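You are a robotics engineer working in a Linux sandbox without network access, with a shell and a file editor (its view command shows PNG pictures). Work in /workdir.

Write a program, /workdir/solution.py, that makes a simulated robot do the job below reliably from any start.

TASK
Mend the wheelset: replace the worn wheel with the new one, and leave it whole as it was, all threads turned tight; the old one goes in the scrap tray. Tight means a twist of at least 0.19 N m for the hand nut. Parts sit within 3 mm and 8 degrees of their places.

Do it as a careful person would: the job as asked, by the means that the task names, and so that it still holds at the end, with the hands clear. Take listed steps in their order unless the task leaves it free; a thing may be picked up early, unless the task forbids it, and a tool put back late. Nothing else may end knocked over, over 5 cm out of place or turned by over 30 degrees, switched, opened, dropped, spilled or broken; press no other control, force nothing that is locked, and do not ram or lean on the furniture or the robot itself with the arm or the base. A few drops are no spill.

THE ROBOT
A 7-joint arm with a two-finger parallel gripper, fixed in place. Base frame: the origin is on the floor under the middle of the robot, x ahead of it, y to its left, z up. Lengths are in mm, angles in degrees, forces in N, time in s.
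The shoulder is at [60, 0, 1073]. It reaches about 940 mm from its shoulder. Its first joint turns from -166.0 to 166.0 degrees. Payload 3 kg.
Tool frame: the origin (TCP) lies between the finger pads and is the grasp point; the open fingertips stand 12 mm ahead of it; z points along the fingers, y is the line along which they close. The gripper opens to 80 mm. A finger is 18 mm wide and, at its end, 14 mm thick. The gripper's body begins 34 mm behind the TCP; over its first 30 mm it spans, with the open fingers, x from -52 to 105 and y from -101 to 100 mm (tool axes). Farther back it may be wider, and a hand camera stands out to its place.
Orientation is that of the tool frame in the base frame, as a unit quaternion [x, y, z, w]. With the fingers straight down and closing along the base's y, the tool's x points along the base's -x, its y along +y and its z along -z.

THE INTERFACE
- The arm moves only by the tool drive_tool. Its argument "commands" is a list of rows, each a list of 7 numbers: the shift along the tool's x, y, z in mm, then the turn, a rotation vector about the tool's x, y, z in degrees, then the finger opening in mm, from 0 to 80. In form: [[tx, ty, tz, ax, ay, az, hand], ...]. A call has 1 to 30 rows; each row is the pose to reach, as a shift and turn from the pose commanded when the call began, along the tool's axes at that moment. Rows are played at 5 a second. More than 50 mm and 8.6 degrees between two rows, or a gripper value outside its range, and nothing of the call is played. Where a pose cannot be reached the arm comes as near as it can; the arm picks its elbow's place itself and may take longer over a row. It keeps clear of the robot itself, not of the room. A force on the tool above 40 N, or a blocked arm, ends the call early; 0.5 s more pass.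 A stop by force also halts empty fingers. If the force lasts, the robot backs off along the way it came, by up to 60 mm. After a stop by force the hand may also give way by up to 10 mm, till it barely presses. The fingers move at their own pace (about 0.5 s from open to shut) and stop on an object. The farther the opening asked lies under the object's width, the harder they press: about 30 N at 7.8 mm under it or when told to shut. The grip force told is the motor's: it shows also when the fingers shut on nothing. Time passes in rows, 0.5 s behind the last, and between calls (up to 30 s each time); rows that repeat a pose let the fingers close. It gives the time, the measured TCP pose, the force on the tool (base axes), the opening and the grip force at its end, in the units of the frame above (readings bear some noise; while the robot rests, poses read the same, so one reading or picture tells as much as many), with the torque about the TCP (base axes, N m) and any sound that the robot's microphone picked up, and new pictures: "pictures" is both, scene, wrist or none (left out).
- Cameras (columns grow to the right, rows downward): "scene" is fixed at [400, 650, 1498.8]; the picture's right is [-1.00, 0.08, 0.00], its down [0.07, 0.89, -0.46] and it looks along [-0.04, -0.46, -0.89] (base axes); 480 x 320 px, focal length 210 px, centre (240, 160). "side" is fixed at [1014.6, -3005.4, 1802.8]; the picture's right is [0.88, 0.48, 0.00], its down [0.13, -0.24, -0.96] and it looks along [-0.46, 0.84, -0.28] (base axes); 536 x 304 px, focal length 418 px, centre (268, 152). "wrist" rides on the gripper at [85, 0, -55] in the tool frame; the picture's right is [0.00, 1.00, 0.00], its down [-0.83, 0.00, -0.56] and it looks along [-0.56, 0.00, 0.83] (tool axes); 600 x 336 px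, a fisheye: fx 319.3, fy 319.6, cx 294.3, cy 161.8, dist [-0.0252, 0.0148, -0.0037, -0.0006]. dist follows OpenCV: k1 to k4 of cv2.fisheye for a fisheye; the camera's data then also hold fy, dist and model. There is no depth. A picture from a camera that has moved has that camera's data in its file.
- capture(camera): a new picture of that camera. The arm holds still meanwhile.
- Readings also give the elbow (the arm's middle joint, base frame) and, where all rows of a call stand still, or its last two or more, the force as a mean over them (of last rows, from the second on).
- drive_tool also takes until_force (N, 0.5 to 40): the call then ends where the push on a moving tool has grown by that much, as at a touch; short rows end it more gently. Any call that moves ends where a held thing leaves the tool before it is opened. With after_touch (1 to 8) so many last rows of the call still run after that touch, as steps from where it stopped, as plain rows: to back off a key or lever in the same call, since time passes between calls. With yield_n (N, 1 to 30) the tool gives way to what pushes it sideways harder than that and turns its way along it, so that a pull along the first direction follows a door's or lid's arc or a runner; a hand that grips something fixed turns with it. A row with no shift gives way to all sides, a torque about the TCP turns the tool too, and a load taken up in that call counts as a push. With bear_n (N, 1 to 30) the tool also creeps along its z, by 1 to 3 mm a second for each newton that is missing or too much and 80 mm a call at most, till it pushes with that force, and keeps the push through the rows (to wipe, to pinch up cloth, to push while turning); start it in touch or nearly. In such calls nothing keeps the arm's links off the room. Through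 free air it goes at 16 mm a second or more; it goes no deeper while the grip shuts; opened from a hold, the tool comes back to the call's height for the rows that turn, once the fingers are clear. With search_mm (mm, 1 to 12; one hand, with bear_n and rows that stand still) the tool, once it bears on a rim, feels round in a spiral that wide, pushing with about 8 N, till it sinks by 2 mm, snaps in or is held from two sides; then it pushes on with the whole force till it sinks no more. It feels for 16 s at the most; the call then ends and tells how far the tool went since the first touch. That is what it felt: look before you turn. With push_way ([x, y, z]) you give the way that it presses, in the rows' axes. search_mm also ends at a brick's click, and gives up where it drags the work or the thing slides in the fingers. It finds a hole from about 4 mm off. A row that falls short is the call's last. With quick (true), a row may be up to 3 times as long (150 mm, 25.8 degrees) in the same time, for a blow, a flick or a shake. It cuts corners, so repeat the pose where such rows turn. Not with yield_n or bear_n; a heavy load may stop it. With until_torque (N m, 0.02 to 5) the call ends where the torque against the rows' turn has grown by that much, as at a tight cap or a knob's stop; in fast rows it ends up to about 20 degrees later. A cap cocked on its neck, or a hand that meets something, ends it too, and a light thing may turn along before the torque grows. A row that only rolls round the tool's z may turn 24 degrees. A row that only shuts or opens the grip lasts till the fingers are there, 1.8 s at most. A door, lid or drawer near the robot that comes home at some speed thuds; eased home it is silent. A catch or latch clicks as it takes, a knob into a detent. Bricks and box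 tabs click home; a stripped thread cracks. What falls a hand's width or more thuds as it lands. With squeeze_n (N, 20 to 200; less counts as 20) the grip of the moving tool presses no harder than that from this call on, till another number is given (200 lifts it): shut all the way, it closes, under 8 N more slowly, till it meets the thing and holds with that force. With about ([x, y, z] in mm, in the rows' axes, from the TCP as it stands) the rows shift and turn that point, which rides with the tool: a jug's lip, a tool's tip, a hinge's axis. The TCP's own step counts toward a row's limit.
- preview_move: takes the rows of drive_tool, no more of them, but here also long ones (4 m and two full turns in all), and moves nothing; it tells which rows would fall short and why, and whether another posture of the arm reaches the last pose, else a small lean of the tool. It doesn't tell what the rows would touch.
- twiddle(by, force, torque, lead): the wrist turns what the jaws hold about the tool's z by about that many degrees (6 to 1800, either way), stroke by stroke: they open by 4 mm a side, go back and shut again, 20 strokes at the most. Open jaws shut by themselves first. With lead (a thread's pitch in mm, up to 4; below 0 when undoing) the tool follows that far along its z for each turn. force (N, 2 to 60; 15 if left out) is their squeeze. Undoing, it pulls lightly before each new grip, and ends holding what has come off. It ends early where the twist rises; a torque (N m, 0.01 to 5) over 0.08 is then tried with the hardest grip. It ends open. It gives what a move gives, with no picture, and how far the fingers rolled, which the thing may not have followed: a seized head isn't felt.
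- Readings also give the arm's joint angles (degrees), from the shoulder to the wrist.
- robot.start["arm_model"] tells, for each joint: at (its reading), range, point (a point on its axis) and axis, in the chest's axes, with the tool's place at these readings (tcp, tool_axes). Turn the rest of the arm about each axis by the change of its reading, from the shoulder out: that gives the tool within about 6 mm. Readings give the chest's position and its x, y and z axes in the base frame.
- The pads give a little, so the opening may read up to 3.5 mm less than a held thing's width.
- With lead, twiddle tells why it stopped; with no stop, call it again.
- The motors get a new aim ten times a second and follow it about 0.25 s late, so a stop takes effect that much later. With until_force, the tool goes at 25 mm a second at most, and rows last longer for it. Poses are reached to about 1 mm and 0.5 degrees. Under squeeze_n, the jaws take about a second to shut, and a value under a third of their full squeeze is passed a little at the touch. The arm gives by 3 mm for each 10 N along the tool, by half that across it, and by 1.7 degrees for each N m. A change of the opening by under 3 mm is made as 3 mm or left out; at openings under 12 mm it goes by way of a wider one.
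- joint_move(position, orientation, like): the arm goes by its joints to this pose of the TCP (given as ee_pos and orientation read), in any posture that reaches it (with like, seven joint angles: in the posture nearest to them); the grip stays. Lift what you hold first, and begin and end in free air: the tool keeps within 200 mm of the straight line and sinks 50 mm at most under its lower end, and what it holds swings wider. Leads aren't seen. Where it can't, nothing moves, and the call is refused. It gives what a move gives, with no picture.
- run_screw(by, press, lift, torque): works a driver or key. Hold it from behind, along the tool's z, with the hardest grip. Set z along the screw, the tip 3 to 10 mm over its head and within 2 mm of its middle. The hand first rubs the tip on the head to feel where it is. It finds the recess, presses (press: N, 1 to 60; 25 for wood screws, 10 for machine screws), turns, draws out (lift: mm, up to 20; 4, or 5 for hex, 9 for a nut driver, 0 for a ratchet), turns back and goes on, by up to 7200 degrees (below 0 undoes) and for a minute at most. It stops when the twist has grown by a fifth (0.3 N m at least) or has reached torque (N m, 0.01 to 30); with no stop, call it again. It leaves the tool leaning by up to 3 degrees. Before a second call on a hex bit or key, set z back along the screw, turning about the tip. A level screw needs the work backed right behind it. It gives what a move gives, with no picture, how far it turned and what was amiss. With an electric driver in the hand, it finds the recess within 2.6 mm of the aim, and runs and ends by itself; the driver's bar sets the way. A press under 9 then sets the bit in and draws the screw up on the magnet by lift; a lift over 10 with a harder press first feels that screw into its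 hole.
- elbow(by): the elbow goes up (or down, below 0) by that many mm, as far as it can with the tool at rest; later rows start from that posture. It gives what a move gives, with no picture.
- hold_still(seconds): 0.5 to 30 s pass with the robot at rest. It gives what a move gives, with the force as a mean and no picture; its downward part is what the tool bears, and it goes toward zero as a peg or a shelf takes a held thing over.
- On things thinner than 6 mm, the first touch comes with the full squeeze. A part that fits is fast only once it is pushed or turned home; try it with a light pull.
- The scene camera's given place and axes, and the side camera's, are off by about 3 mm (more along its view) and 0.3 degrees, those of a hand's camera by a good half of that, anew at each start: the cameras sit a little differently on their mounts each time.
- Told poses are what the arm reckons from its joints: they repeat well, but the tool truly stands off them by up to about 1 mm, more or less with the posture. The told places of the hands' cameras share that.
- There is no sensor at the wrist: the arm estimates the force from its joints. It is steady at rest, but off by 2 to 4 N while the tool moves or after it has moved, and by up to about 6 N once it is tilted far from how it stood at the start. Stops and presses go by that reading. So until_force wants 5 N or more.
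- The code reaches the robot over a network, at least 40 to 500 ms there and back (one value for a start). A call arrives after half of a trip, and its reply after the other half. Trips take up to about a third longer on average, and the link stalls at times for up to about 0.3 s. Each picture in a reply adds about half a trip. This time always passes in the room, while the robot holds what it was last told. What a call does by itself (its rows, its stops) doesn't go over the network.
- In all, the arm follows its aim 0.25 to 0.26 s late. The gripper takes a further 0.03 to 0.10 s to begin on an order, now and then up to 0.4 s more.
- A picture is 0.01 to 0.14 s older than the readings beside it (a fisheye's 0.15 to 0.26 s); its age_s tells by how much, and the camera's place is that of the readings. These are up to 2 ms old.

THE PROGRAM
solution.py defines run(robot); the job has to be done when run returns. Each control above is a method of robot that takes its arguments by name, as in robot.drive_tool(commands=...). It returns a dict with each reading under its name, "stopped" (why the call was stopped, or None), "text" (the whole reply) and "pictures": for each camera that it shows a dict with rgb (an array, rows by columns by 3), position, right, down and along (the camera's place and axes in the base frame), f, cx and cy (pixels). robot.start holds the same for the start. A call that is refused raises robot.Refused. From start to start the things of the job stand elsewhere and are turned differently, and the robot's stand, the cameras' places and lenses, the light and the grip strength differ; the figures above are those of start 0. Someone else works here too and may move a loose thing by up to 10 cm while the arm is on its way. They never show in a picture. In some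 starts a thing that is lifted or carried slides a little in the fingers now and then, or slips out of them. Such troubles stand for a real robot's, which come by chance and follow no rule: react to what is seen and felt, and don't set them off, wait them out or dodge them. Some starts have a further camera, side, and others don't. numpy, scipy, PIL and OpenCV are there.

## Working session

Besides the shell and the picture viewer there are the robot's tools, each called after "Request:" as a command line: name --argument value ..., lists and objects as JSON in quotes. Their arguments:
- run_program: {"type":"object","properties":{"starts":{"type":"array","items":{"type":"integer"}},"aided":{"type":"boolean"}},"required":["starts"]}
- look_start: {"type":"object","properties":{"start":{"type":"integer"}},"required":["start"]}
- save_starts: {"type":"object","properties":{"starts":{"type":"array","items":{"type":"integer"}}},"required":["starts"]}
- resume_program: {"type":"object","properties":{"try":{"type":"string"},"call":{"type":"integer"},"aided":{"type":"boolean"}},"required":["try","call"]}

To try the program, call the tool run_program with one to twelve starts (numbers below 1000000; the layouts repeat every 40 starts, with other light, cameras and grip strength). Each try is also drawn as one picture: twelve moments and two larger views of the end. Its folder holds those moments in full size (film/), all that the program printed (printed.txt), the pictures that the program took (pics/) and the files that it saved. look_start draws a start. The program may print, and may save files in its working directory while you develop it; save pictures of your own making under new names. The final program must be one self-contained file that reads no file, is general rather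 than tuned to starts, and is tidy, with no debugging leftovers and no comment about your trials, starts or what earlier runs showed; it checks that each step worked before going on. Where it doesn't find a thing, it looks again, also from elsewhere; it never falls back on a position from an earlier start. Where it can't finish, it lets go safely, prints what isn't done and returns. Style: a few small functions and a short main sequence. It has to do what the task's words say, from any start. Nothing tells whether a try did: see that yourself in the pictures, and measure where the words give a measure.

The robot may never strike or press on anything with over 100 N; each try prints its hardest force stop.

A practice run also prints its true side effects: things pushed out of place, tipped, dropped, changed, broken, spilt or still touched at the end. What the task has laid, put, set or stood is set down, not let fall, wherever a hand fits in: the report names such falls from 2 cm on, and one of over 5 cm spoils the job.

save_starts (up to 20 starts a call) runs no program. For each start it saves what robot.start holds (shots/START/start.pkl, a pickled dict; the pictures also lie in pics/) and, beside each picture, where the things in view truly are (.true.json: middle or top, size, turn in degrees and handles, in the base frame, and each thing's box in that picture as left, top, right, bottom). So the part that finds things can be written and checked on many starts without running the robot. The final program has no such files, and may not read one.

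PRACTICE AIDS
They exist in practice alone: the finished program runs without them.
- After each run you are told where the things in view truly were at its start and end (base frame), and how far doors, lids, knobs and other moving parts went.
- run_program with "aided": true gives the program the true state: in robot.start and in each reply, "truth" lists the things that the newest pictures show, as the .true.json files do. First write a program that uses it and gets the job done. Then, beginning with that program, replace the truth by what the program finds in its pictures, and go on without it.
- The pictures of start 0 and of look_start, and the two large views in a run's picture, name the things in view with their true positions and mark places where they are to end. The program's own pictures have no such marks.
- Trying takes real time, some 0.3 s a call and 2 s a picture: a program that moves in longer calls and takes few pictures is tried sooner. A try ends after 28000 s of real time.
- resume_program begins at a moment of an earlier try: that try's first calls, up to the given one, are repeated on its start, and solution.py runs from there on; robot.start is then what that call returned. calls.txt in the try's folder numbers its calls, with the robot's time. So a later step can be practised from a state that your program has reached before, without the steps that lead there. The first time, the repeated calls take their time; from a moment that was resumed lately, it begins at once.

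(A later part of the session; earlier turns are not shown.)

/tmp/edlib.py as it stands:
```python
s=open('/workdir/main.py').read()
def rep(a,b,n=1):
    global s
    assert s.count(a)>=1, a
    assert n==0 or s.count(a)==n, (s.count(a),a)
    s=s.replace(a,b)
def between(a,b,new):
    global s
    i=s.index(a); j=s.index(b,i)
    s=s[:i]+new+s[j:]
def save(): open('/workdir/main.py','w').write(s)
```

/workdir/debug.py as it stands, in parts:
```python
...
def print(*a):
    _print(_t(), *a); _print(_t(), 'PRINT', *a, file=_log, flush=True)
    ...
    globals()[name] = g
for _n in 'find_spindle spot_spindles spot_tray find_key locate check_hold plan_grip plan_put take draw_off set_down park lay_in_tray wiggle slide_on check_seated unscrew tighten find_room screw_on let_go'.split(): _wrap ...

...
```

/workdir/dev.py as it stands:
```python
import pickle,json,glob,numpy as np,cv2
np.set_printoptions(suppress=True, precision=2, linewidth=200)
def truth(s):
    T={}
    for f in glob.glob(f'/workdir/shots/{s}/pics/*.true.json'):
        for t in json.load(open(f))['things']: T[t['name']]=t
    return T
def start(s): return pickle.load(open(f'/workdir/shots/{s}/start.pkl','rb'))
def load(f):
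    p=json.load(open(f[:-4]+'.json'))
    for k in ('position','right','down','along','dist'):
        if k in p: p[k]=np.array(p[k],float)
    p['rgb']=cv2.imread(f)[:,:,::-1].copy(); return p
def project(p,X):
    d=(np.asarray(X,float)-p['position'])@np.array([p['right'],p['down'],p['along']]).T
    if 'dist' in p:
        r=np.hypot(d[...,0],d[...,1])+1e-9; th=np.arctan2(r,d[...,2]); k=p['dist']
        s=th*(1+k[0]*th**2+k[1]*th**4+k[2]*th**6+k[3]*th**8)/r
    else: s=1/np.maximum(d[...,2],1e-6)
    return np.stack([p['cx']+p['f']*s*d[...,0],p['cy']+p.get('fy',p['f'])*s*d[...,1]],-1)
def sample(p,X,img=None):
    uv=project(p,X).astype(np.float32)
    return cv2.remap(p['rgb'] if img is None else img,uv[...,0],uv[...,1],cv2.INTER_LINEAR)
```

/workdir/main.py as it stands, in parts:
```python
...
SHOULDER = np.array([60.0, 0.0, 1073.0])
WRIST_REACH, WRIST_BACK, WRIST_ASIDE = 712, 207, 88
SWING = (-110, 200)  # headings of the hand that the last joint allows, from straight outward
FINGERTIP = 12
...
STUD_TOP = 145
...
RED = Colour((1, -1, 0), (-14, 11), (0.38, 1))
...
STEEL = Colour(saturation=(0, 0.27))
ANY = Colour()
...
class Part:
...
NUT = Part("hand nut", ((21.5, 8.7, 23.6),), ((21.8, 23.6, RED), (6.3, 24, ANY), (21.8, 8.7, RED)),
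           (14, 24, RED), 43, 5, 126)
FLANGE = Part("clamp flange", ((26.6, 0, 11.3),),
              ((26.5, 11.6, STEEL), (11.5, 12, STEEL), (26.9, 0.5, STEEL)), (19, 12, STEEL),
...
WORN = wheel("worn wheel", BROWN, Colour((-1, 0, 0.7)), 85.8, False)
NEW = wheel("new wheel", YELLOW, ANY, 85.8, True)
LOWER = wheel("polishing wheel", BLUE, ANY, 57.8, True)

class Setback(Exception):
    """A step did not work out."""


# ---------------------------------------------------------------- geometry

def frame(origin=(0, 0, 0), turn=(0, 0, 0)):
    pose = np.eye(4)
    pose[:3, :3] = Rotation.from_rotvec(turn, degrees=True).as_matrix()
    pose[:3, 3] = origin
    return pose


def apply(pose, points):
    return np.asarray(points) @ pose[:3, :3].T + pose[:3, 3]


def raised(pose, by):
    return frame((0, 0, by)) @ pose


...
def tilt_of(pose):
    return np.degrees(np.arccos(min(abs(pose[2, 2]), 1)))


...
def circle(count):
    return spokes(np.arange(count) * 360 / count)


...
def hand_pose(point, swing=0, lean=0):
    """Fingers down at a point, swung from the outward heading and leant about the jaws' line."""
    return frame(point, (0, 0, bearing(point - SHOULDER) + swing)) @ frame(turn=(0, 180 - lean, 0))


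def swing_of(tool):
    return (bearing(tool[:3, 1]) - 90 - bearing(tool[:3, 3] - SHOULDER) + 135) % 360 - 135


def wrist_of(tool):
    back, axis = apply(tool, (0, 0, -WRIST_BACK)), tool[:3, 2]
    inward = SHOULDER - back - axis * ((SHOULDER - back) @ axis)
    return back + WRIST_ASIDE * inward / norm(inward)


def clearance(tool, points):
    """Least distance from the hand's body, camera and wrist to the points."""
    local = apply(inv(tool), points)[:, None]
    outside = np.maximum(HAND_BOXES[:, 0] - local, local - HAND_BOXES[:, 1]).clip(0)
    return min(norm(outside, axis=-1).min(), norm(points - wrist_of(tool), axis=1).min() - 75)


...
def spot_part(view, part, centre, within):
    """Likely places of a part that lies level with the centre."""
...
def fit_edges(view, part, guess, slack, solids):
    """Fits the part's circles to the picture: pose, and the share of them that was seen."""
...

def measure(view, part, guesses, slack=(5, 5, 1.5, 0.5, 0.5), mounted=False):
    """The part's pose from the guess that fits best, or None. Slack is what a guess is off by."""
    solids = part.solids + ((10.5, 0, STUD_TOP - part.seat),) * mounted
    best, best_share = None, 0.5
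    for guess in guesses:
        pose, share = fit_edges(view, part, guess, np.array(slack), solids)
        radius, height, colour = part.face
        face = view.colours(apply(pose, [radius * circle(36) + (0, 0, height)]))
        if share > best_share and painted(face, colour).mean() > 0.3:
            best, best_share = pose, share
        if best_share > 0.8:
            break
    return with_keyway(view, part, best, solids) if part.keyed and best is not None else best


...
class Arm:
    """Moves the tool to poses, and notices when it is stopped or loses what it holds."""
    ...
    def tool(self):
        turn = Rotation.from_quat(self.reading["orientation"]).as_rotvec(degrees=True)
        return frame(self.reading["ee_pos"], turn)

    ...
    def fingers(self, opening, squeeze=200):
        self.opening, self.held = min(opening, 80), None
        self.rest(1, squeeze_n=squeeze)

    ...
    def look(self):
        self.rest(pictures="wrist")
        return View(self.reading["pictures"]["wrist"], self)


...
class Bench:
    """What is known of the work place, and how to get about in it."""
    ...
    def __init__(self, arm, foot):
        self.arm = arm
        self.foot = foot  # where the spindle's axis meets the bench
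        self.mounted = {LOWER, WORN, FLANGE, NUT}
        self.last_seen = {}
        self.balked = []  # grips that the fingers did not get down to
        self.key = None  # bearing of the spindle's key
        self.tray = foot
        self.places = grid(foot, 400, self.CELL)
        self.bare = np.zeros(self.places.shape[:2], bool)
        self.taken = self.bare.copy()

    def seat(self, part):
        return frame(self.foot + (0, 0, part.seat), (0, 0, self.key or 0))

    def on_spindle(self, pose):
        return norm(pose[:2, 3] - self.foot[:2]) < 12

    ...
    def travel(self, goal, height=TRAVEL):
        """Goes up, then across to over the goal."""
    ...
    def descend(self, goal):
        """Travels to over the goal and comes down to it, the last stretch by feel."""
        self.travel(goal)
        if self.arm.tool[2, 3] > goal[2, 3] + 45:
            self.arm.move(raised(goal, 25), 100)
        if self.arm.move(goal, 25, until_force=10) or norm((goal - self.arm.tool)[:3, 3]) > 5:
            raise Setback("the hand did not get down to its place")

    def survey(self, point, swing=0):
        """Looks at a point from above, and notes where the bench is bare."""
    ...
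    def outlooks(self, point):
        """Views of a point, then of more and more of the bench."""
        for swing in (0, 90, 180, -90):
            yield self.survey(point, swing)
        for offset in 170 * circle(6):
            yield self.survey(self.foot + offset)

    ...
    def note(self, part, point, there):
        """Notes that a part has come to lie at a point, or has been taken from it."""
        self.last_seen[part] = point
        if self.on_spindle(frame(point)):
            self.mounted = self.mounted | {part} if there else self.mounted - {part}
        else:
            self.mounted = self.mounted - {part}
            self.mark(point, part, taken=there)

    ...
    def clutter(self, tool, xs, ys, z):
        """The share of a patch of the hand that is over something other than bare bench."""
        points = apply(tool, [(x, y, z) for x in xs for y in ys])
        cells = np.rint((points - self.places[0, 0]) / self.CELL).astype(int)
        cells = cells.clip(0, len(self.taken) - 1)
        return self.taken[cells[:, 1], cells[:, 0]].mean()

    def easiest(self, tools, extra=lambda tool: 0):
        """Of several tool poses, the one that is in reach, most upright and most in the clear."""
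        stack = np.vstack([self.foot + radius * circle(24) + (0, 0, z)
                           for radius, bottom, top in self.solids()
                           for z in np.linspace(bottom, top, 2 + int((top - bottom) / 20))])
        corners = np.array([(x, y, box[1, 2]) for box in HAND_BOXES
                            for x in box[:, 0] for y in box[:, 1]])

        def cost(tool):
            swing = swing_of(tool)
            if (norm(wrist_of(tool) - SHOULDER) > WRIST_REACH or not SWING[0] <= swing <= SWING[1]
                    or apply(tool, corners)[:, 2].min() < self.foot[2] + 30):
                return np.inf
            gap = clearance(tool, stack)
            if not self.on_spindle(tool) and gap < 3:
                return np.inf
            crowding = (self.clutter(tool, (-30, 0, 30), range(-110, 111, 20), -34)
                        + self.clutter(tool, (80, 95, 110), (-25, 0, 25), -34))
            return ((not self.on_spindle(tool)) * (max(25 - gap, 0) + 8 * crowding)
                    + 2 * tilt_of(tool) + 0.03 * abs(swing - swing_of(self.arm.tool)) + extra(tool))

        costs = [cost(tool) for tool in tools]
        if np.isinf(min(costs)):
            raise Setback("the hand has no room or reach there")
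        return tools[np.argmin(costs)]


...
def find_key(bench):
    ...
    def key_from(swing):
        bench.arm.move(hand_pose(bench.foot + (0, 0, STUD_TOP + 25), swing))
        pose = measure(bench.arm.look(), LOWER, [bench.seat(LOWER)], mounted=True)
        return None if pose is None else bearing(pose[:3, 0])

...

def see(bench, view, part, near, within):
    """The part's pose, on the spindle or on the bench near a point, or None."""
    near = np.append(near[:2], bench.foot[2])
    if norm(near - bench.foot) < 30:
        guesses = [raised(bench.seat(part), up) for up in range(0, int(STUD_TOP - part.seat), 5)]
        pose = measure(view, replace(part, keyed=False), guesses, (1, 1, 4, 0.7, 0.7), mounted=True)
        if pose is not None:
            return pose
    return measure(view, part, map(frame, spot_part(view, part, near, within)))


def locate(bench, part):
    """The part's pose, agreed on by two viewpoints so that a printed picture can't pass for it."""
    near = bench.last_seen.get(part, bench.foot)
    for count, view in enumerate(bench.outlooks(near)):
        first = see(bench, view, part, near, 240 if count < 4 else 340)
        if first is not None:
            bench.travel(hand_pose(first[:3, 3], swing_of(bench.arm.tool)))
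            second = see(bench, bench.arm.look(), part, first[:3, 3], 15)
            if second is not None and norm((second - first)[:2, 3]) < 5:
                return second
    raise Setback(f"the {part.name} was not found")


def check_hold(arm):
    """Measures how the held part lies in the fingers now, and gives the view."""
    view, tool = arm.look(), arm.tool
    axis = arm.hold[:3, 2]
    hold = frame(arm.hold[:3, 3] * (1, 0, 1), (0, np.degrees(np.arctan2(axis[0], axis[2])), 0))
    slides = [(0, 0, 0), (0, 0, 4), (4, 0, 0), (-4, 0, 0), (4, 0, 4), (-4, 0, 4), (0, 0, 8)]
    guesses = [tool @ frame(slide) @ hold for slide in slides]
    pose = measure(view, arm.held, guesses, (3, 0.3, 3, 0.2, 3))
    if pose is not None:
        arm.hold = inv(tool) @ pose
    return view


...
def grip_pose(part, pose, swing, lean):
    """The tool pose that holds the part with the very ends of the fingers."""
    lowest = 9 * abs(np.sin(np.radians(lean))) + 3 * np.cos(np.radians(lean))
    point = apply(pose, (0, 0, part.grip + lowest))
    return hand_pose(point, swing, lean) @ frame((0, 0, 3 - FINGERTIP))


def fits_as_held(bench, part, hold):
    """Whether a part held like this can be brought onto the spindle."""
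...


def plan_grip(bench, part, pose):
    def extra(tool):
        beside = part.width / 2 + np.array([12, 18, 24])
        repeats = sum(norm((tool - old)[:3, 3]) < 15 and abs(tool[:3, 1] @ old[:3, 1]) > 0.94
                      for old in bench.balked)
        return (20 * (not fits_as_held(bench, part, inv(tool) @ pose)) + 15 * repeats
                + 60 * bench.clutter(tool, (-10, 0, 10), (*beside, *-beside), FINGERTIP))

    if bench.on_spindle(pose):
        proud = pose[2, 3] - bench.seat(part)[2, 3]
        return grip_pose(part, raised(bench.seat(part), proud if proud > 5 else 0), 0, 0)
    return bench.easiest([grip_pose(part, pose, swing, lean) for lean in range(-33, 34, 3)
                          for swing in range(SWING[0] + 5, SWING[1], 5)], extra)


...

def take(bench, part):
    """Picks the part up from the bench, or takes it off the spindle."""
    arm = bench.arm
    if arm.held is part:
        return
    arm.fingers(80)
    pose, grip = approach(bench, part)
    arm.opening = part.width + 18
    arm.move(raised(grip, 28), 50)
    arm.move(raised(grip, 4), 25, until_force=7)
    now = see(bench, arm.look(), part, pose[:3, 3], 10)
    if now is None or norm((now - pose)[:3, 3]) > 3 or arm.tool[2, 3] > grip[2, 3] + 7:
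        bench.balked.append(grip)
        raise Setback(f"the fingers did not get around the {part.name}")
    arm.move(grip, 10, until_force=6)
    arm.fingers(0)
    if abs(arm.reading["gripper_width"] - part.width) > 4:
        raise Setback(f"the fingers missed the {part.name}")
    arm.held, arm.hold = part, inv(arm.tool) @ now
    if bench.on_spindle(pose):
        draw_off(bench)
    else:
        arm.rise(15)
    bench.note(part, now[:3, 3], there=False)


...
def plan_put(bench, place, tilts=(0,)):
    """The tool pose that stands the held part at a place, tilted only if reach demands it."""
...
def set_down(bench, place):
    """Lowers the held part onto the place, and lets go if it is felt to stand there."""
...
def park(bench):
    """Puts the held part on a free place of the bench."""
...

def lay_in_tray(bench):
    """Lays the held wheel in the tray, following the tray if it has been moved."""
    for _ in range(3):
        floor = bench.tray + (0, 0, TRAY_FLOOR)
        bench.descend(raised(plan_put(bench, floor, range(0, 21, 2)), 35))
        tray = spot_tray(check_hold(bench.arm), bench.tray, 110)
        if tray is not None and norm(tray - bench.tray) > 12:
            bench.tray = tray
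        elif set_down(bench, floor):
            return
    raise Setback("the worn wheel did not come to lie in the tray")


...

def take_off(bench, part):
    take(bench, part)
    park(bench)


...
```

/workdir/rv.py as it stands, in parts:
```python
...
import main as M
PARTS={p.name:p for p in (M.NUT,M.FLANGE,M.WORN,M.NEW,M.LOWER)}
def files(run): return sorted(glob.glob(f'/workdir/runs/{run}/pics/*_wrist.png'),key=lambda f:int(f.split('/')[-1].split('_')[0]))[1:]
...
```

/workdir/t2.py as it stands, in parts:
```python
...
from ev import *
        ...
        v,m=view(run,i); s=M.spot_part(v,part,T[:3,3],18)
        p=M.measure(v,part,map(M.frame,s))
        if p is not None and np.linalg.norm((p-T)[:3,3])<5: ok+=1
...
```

View /workdir/v/a.png

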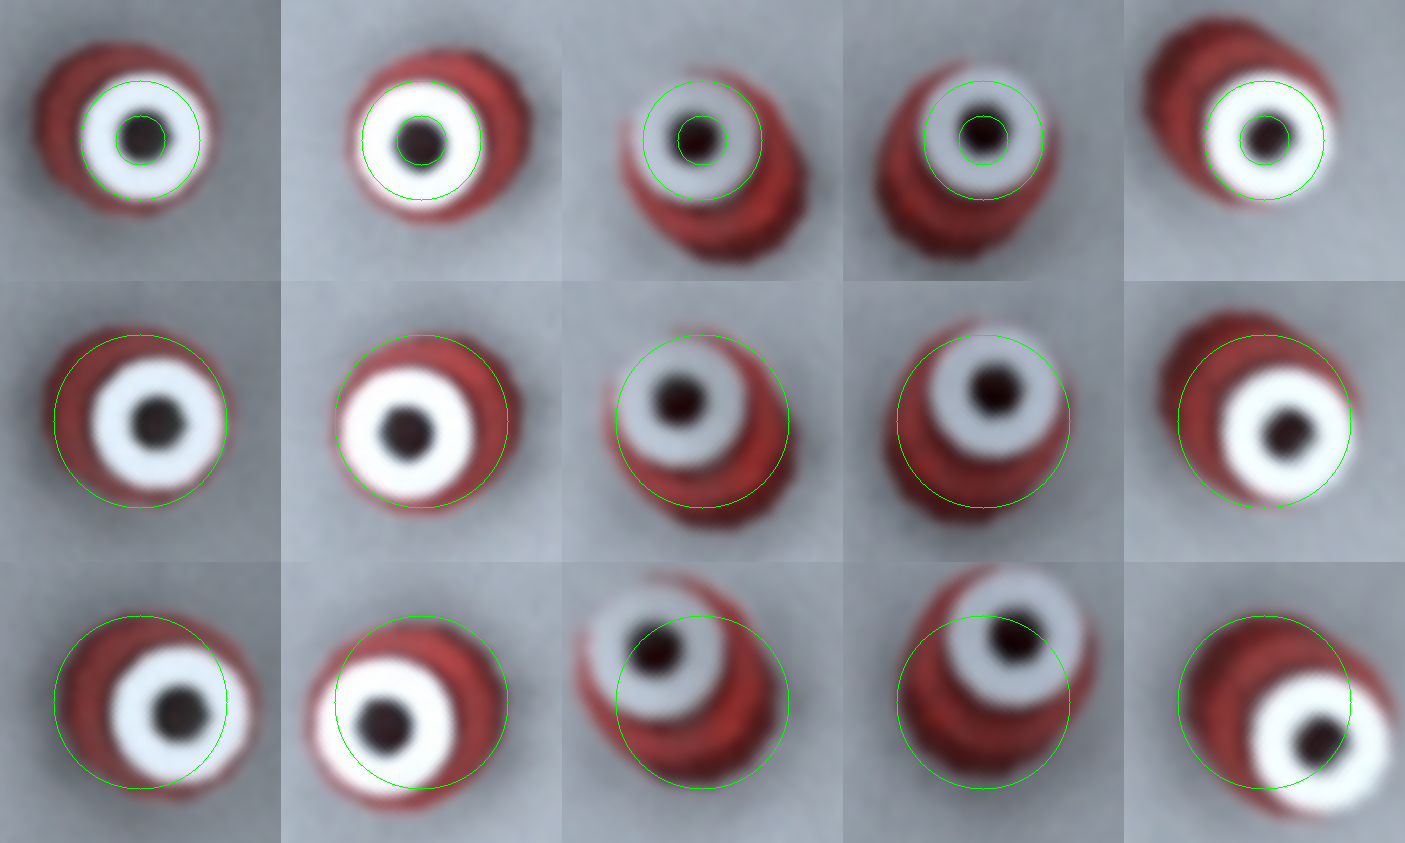

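```bash
cd /workdir && cat > /tmp/e3.py <<'EOF'
exec(open('/tmp/edlib.py').read())
rep('''FLANGE = Part("clamp flange"''','''UPTURNED = Part("upturned nut", ((21.5, 0, 15), (15.7, 15, 23.6)),
                ((21.8, 15.3, RED), (16, 24, STEEL), (6.3, 24, ANY), (21.8, 0.4, RED)),
                (11, 24, STEEL), 43, 1.5, 126)
FLANGE = Part("clamp flange"''')
rep('''        self.last_seen = {}
''','''        self.last_seen = dict.fromkeys((NUT, FLANGE, WORN, NEW), foot)
''')
rep('''        self.last_seen[part] = point
''','''        self.last_seen[part] = point if there else None
''')
between('        def cost(tool):','        costs = [cost','''        def cost(tool):
            swing = swing_of(tool)
            if norm(wrist_of(tool) - SHOULDER) > WRIST_REACH or not SWING[0] <= swing <= SWING[1]:
                return np.inf
            close = max(25 - clearance(tool, stack), 0)
            low = max(self.foot[2] + 30 - apply(tool, corners)[:, 2].min(), 0)
            if close > 22 or low > 26:
                return np.inf
            crowding = (self.clutter(tool, (-45, 0, 45), range(-110, 111, 20), -34)
                        + self.clutter(tool, (80, 95, 110), (-25, 0, 25), -34))
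            return (close + 3 * low + (8 + 10 * low) * crowding + 2 * tilt_of(tool)
                    + 0.03 * abs(swing - present) + extra(tool))

        present = swing_of(self.arm.tool)
''')
between('def see(','def check_hold(','''def see(bench, view, part, near, within):
    """The part's pose, on the spindle or lying near a point, or None."""
    if norm((near - bench.foot)[:2]) < within + 15:
        guesses = [raised(bench.seat(part), up) for up in range(0, int(STUD_TOP - part.seat), 5)]
        pose = measure(view, replace(part, keyed=False), guesses, (1, 1, 4, 0.7, 0.7), mounted=True)
        if pose is not None:
            return pose
    guesses = [frame(spot) for spot in spot_part(view, part, near, within)]
    level = measure(view, part, guesses, (5, 5, 1.5, 0.5, 0.5))
    if level is None:
        tilted = [guess @ frame((0, 0, 5), turn) for guess in guesses for turn in 12 * circle(6)]
        return measure(view, part, guesses + tilted, (5, 5, 8, 8, 8))
    return level


def locate(bench, part):
    """The part's pose, or None. Two viewpoints must agree, so that no picture passes for it."""
    near = bench.last_seen.get(part)
    near = np.append((bench.arm.tool[:, 3] if near is None else near)[:2], bench.foot[2])
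    for count, view in enumerate(bench.outlooks(near)):
        first = see(bench, view, part, near, 240 if count < 4 else 340)
        if first is not None:
            bench.travel(hand_pose(first[:3, 3], swing_of(bench.arm.tool)))
            second = see(bench, bench.arm.look(), part, first[:3, 3], 15)
            if second is not None and norm((second - first)[:2, 3]) < 5:
                return second
    bench.survey(near)
    return None


''')
rep('''def measure(view, part, guesses, slack=(5, 5, 1.5, 0.5, 0.5), mounted=False):''','''def measure(view, part, guesses, slack, mounted=False):''')
between('def plan_grip(','    arm.opening = part.width + 18','''def plan_grip(bench, part, pose, leans):
    def extra(tool):
        beside = part.width / 2 + np.array([12, 18, 24])
        repeats = sum(norm((tool - old)[:3, 3]) < 15 and abs(tool[:3, 1] @ old[:3, 1]) > 0.94
                      for old in bench.balked)
        return (20 * (not fits_as_held(bench, part, inv(tool) @ pose)) + 15 * repeats
                + 150 * abs(tool[:3, 1] @ pose[:3, 2])
                + 60 * bench.clutter(tool, (-10, 0, 10), (*beside, *-beside), FINGERTIP))

    if bench.on_spindle(pose):
        proud = pose[2, 3] - bench.seat(part)[2, 3]
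        return grip_pose(part, raised(bench.seat(part), proud if proud > 5 else 0), 0, 0)
    return bench.easiest([grip_pose(part, pose, swing, lean) for lean in leans
                          for swing in range(SWING[0] + 5, SWING[1], 5)], extra)


def approach(bench, part, leans):
    """Brings the open hand over the part, until it is seen to lie still: its pose and the grip."""
    for _ in range(6):
        pose = locate(bench, part)
        if pose is None:
            raise Missing(f"the {part.name} was not found")
        bench.note(part, pose[:3, 3], there=True)
        grip = plan_grip(bench, part, pose, leans)
        bench.descend(raised(grip, 35))
        before, now = (see(bench, bench.arm.look(), part, pose[:3, 3], 15) for _ in range(2))
        if before is not None and now is not None and norm((now - before)[:3, 3]) < 1:
            return now, grip if bench.on_spindle(now) else frame((now - pose)[:3, 3]) @ grip
    raise Setback(f"the {part.name} does not stay where it was seen")


def take(bench, part, leans=range(-33, 34, 3)):
    """Picks the part up from the bench, or takes it off the spindle."""
    arm = bench.arm
    arm.fingers(80)
    pose, grip = approach(bench, part, leans)
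''')
rep('''class Setback(Exception):
    """A step did not work out."""
''','''class Setback(Exception):
    """A step did not work out."""


class Missing(Setback):
    """A part was not seen from anywhere."""
''')
rep('''def lay_in_tray(bench):''','''def turn_over(bench):
    """Rights the upturned nut: stands it on its edge, past the tipping point, and lets go."""
    take(bench, UPTURNED)
    park(bench)
    place = bench.last_seen[UPTURNED]
    take(bench, UPTURNED, leans=[-42])
    tools = [hand_pose(place + (0, 0, 33), swing, 30) for swing in range(*SWING, 5)]
    bench.descend(raised(bench.easiest(tools), 35))
    if not set_down(bench, place):
        raise Setback("the upturned nut did not come to stand on its edge")
    bench.last_seen[NUT] = place


def fetch(bench, part):
    """Sees to it that the part is in the fingers, right side up."""
    try:
        if bench.arm.held is not part:
            take(bench, part)
    except Missing:
        if part is not NUT:
            raise
        turn_over(bench)
        take(bench, part)


def lay_in_tray(bench):''')
i=s.index('def take_off(')
s=s[:i]+s[i:].replace('    take(bench, part)','    fetch(bench, part)')
save()
EOF
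python3 /tmp/e3.py && sed -i 's/M.measure(v,part,map(M.frame,s))/M.measure(v,part,map(M.frame,s),(5,5,1.5,.5,.5))/' t2.py && sed -i 's/M.NEW,M.LOWER)/M.NEW,M.LOWER,M.UPTURNED)/' rv.py && cat > t3.py <<'EOF'
from ev import *
import time
for i in range(80,90):
    v,m=view('013_start38',i)
    b=M.Bench(v.arm,np.array([623,309.7,740.2]))
    for part in (M.UPTURNED,M.NUT):
        t=time.time(); p=M.see(b,v,part,np.array([495,408,740.2]),340)
        sh=M.fit_edges(v,part,M.frame((490,353,740)),np.array((5,5,1.5,.5,.5)),part.solids)[1]
        print(i,part.name,None if p is None else p[:3,3].round(1),round(sh,2),round(time.time()-t,1),end=' | ')
    print()
EOF
python3 t3.py
```

```text
80 upturned nut [491.4 352.2 740. ] 0.77 0.9 | 80 hand nut None 0.45 0.7 | 
81 upturned nut [489.6 354.2 740.2] 0.75 0.6 | 81 hand nut None 0.44 0.5 | 
82 upturned nut [487.7 352.6 739.8] 0.67 0.9 | 82 hand nut None 0.37 0.6 | 
83 upturned nut [490.3 350.  739.6] 0.62 0.8 | 83 hand nut None 0.37 0.7 | 
84 upturned nut None 0 0.6 | 84 hand nut None 0 0.4 | 
85 upturned nut None 0 1.4 | 85 hand nut None 0 0.5 | 
86 upturned nut [491.4 352.5 740.2] 0.93 0.8 | 86 hand nut None 0.57 0.6 | 
87 upturned nut [491.4 352.5 739.7] 0.72 0.6 | 87 hand nut None 0.37 0.6 | 
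88 upturned nut [490.7 351.1 739.9] 0.72 0.8 | 88 hand nut None 0.3 1.4 | 
89 upturned nut None 0.75 1.5 | 89 hand nut None 0 0.6 | 
```

```bash
cd /workdir && cat > /tmp/e4.py <<'EOF'
exec(open('/tmp/edlib.py').read())
rep('''    near = bench.last_seen.get(part)
    near = np.append((bench.arm.tool[:, 3] if near is None else near)[:2], bench.foot[2])
''','''    if bench.last_seen[part] is None:  # it was lost from the hand
        bench.last_seen[part] = bench.arm.tool[:3, 3]
    near = np.append(bench.last_seen[part][:2], bench.foot[2])
''')
rep('''    bench.survey(near)
    return None''','''    return None''')
rep('''    take(bench, UPTURNED)
''','''    bench.last_seen[UPTURNED] = bench.last_seen[NUT]
    take(bench, UPTURNED)
''')
rep("[bench.seat(LOWER)], mounted=True)", "[bench.seat(LOWER)], (5, 5, 1.5, 0.5, 0.5), True)")
save()
EOF
python3 /tmp/e4.py; grep -n "measure(" main.py; cat > drop.py <<'EOF'

# ======== practice: lets go of the held part at random moments
_rng = np.random.default_rng()
_play2 = Arm.play
_drops = {}
def play2(self, rows, **o):
    rows = np.array(rows, float)
    moving = self.held and not o and norm(rows[-1][:3]) > 14 and self.held is not UPTURNED
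    if moving and _drops.get(self.held.name, 0) < 2:
        hit = np.flatnonzero(_rng.random(len(rows)) < (0.09 if self.held is NUT else 0.04))
        if len(hit):
            k = hit[0]; part = self.held
            _drops[part.name] = _drops.get(part.name, 0) + 1
            self.reading = self.robot.drive_tool(commands=[[*map(float, r), float(0 if i < k else part.width + 8)] for i, r in enumerate(rows[:k + 2])])
            print('DROP', part.name, self.reading['ee_pos'])
            return _play2(self, np.zeros((3, 6)))
    return _play2(self, rows, **o)
Arm.play = play2
EOF
sed -i 's/park lay_in_tray wiggle/park lay_in_tray turn_over wiggle/' debug.py; cat main.py debug.py drop.py > solution.py; cat > fake.py <<'EOF'
"""offline smoke test of the planners"""
from ev import *
v,m=view('013_start38',80); a=v.arm
b=M.Bench(a,np.array([623,309.7,740.2])); b.key=180
p=M.frame((495,408,740.2))
for part,leans in ((M.UPTURNED,[-42]),(M.NUT,range(-33,34,3)),(M.NEW,range(-33,34,3))):
    g=M.plan_grip(b,part,p,leans); print(g[:3,3],M.swing_of(g),M.tilt_of(g))
g=b.easiest([M.hand_pose(p[:3,3]+(0,0,33),s,30) for s in range(*M.SWING,5)]); print(g[:3,3],M.swing_of(g),M.tilt_of(g))
a.held=M.NEW; a.hold=np.linalg.inv(M.grip_pose(M.NEW,p,0,0))@p
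g=M.plan_put(b,p[:3,3]); print(g[:3,3],M.swing_of(g),M.tilt_of(g))
EOF
python3 fake.py; (cd /tmp && python3 -c "
import runpy; m=runpy.run_path('/workdir/solution.py'); print('ok')")
```

```text
366:def measure(view, part, guesses, slack, mounted=False):
599:            nut = measure(view, NUT, guesses, (10, 10, 10, 0.1, 0.1))
612:        pose = measure(view, NUT, guesses, (10, 10, 10, 0.1, 0.1))
660:        pose = measure(bench.arm.look(), LOWER, [bench.seat(LOWER)], (5, 5, 1.5, 0.5, 0.5), True)
679:        pose = measure(view, replace(part, keyed=False), guesses, (1, 1, 4, 0.7, 0.7), mounted=True)
683:    level = measure(view, part, guesses, (5, 5, 1.5, 0.5, 0.5))
686:        return measure(view, part, guesses + tilted, (5, 5, 8, 8, 8))
712:    pose = measure(view, arm.held, guesses, (3, 0.3, 3, 0.2, 3))
[496.24 413.89 756.64] 34.67088334084161 42.0
[495.  408.  757.2] -45.0 0.0
[495.  408.  768.7] -45.0 0.0
[495.  408.  773.2] -30.0 30.000000000000004
[495.  408.  768.7] -45.000000000000014 0.0
ok
```

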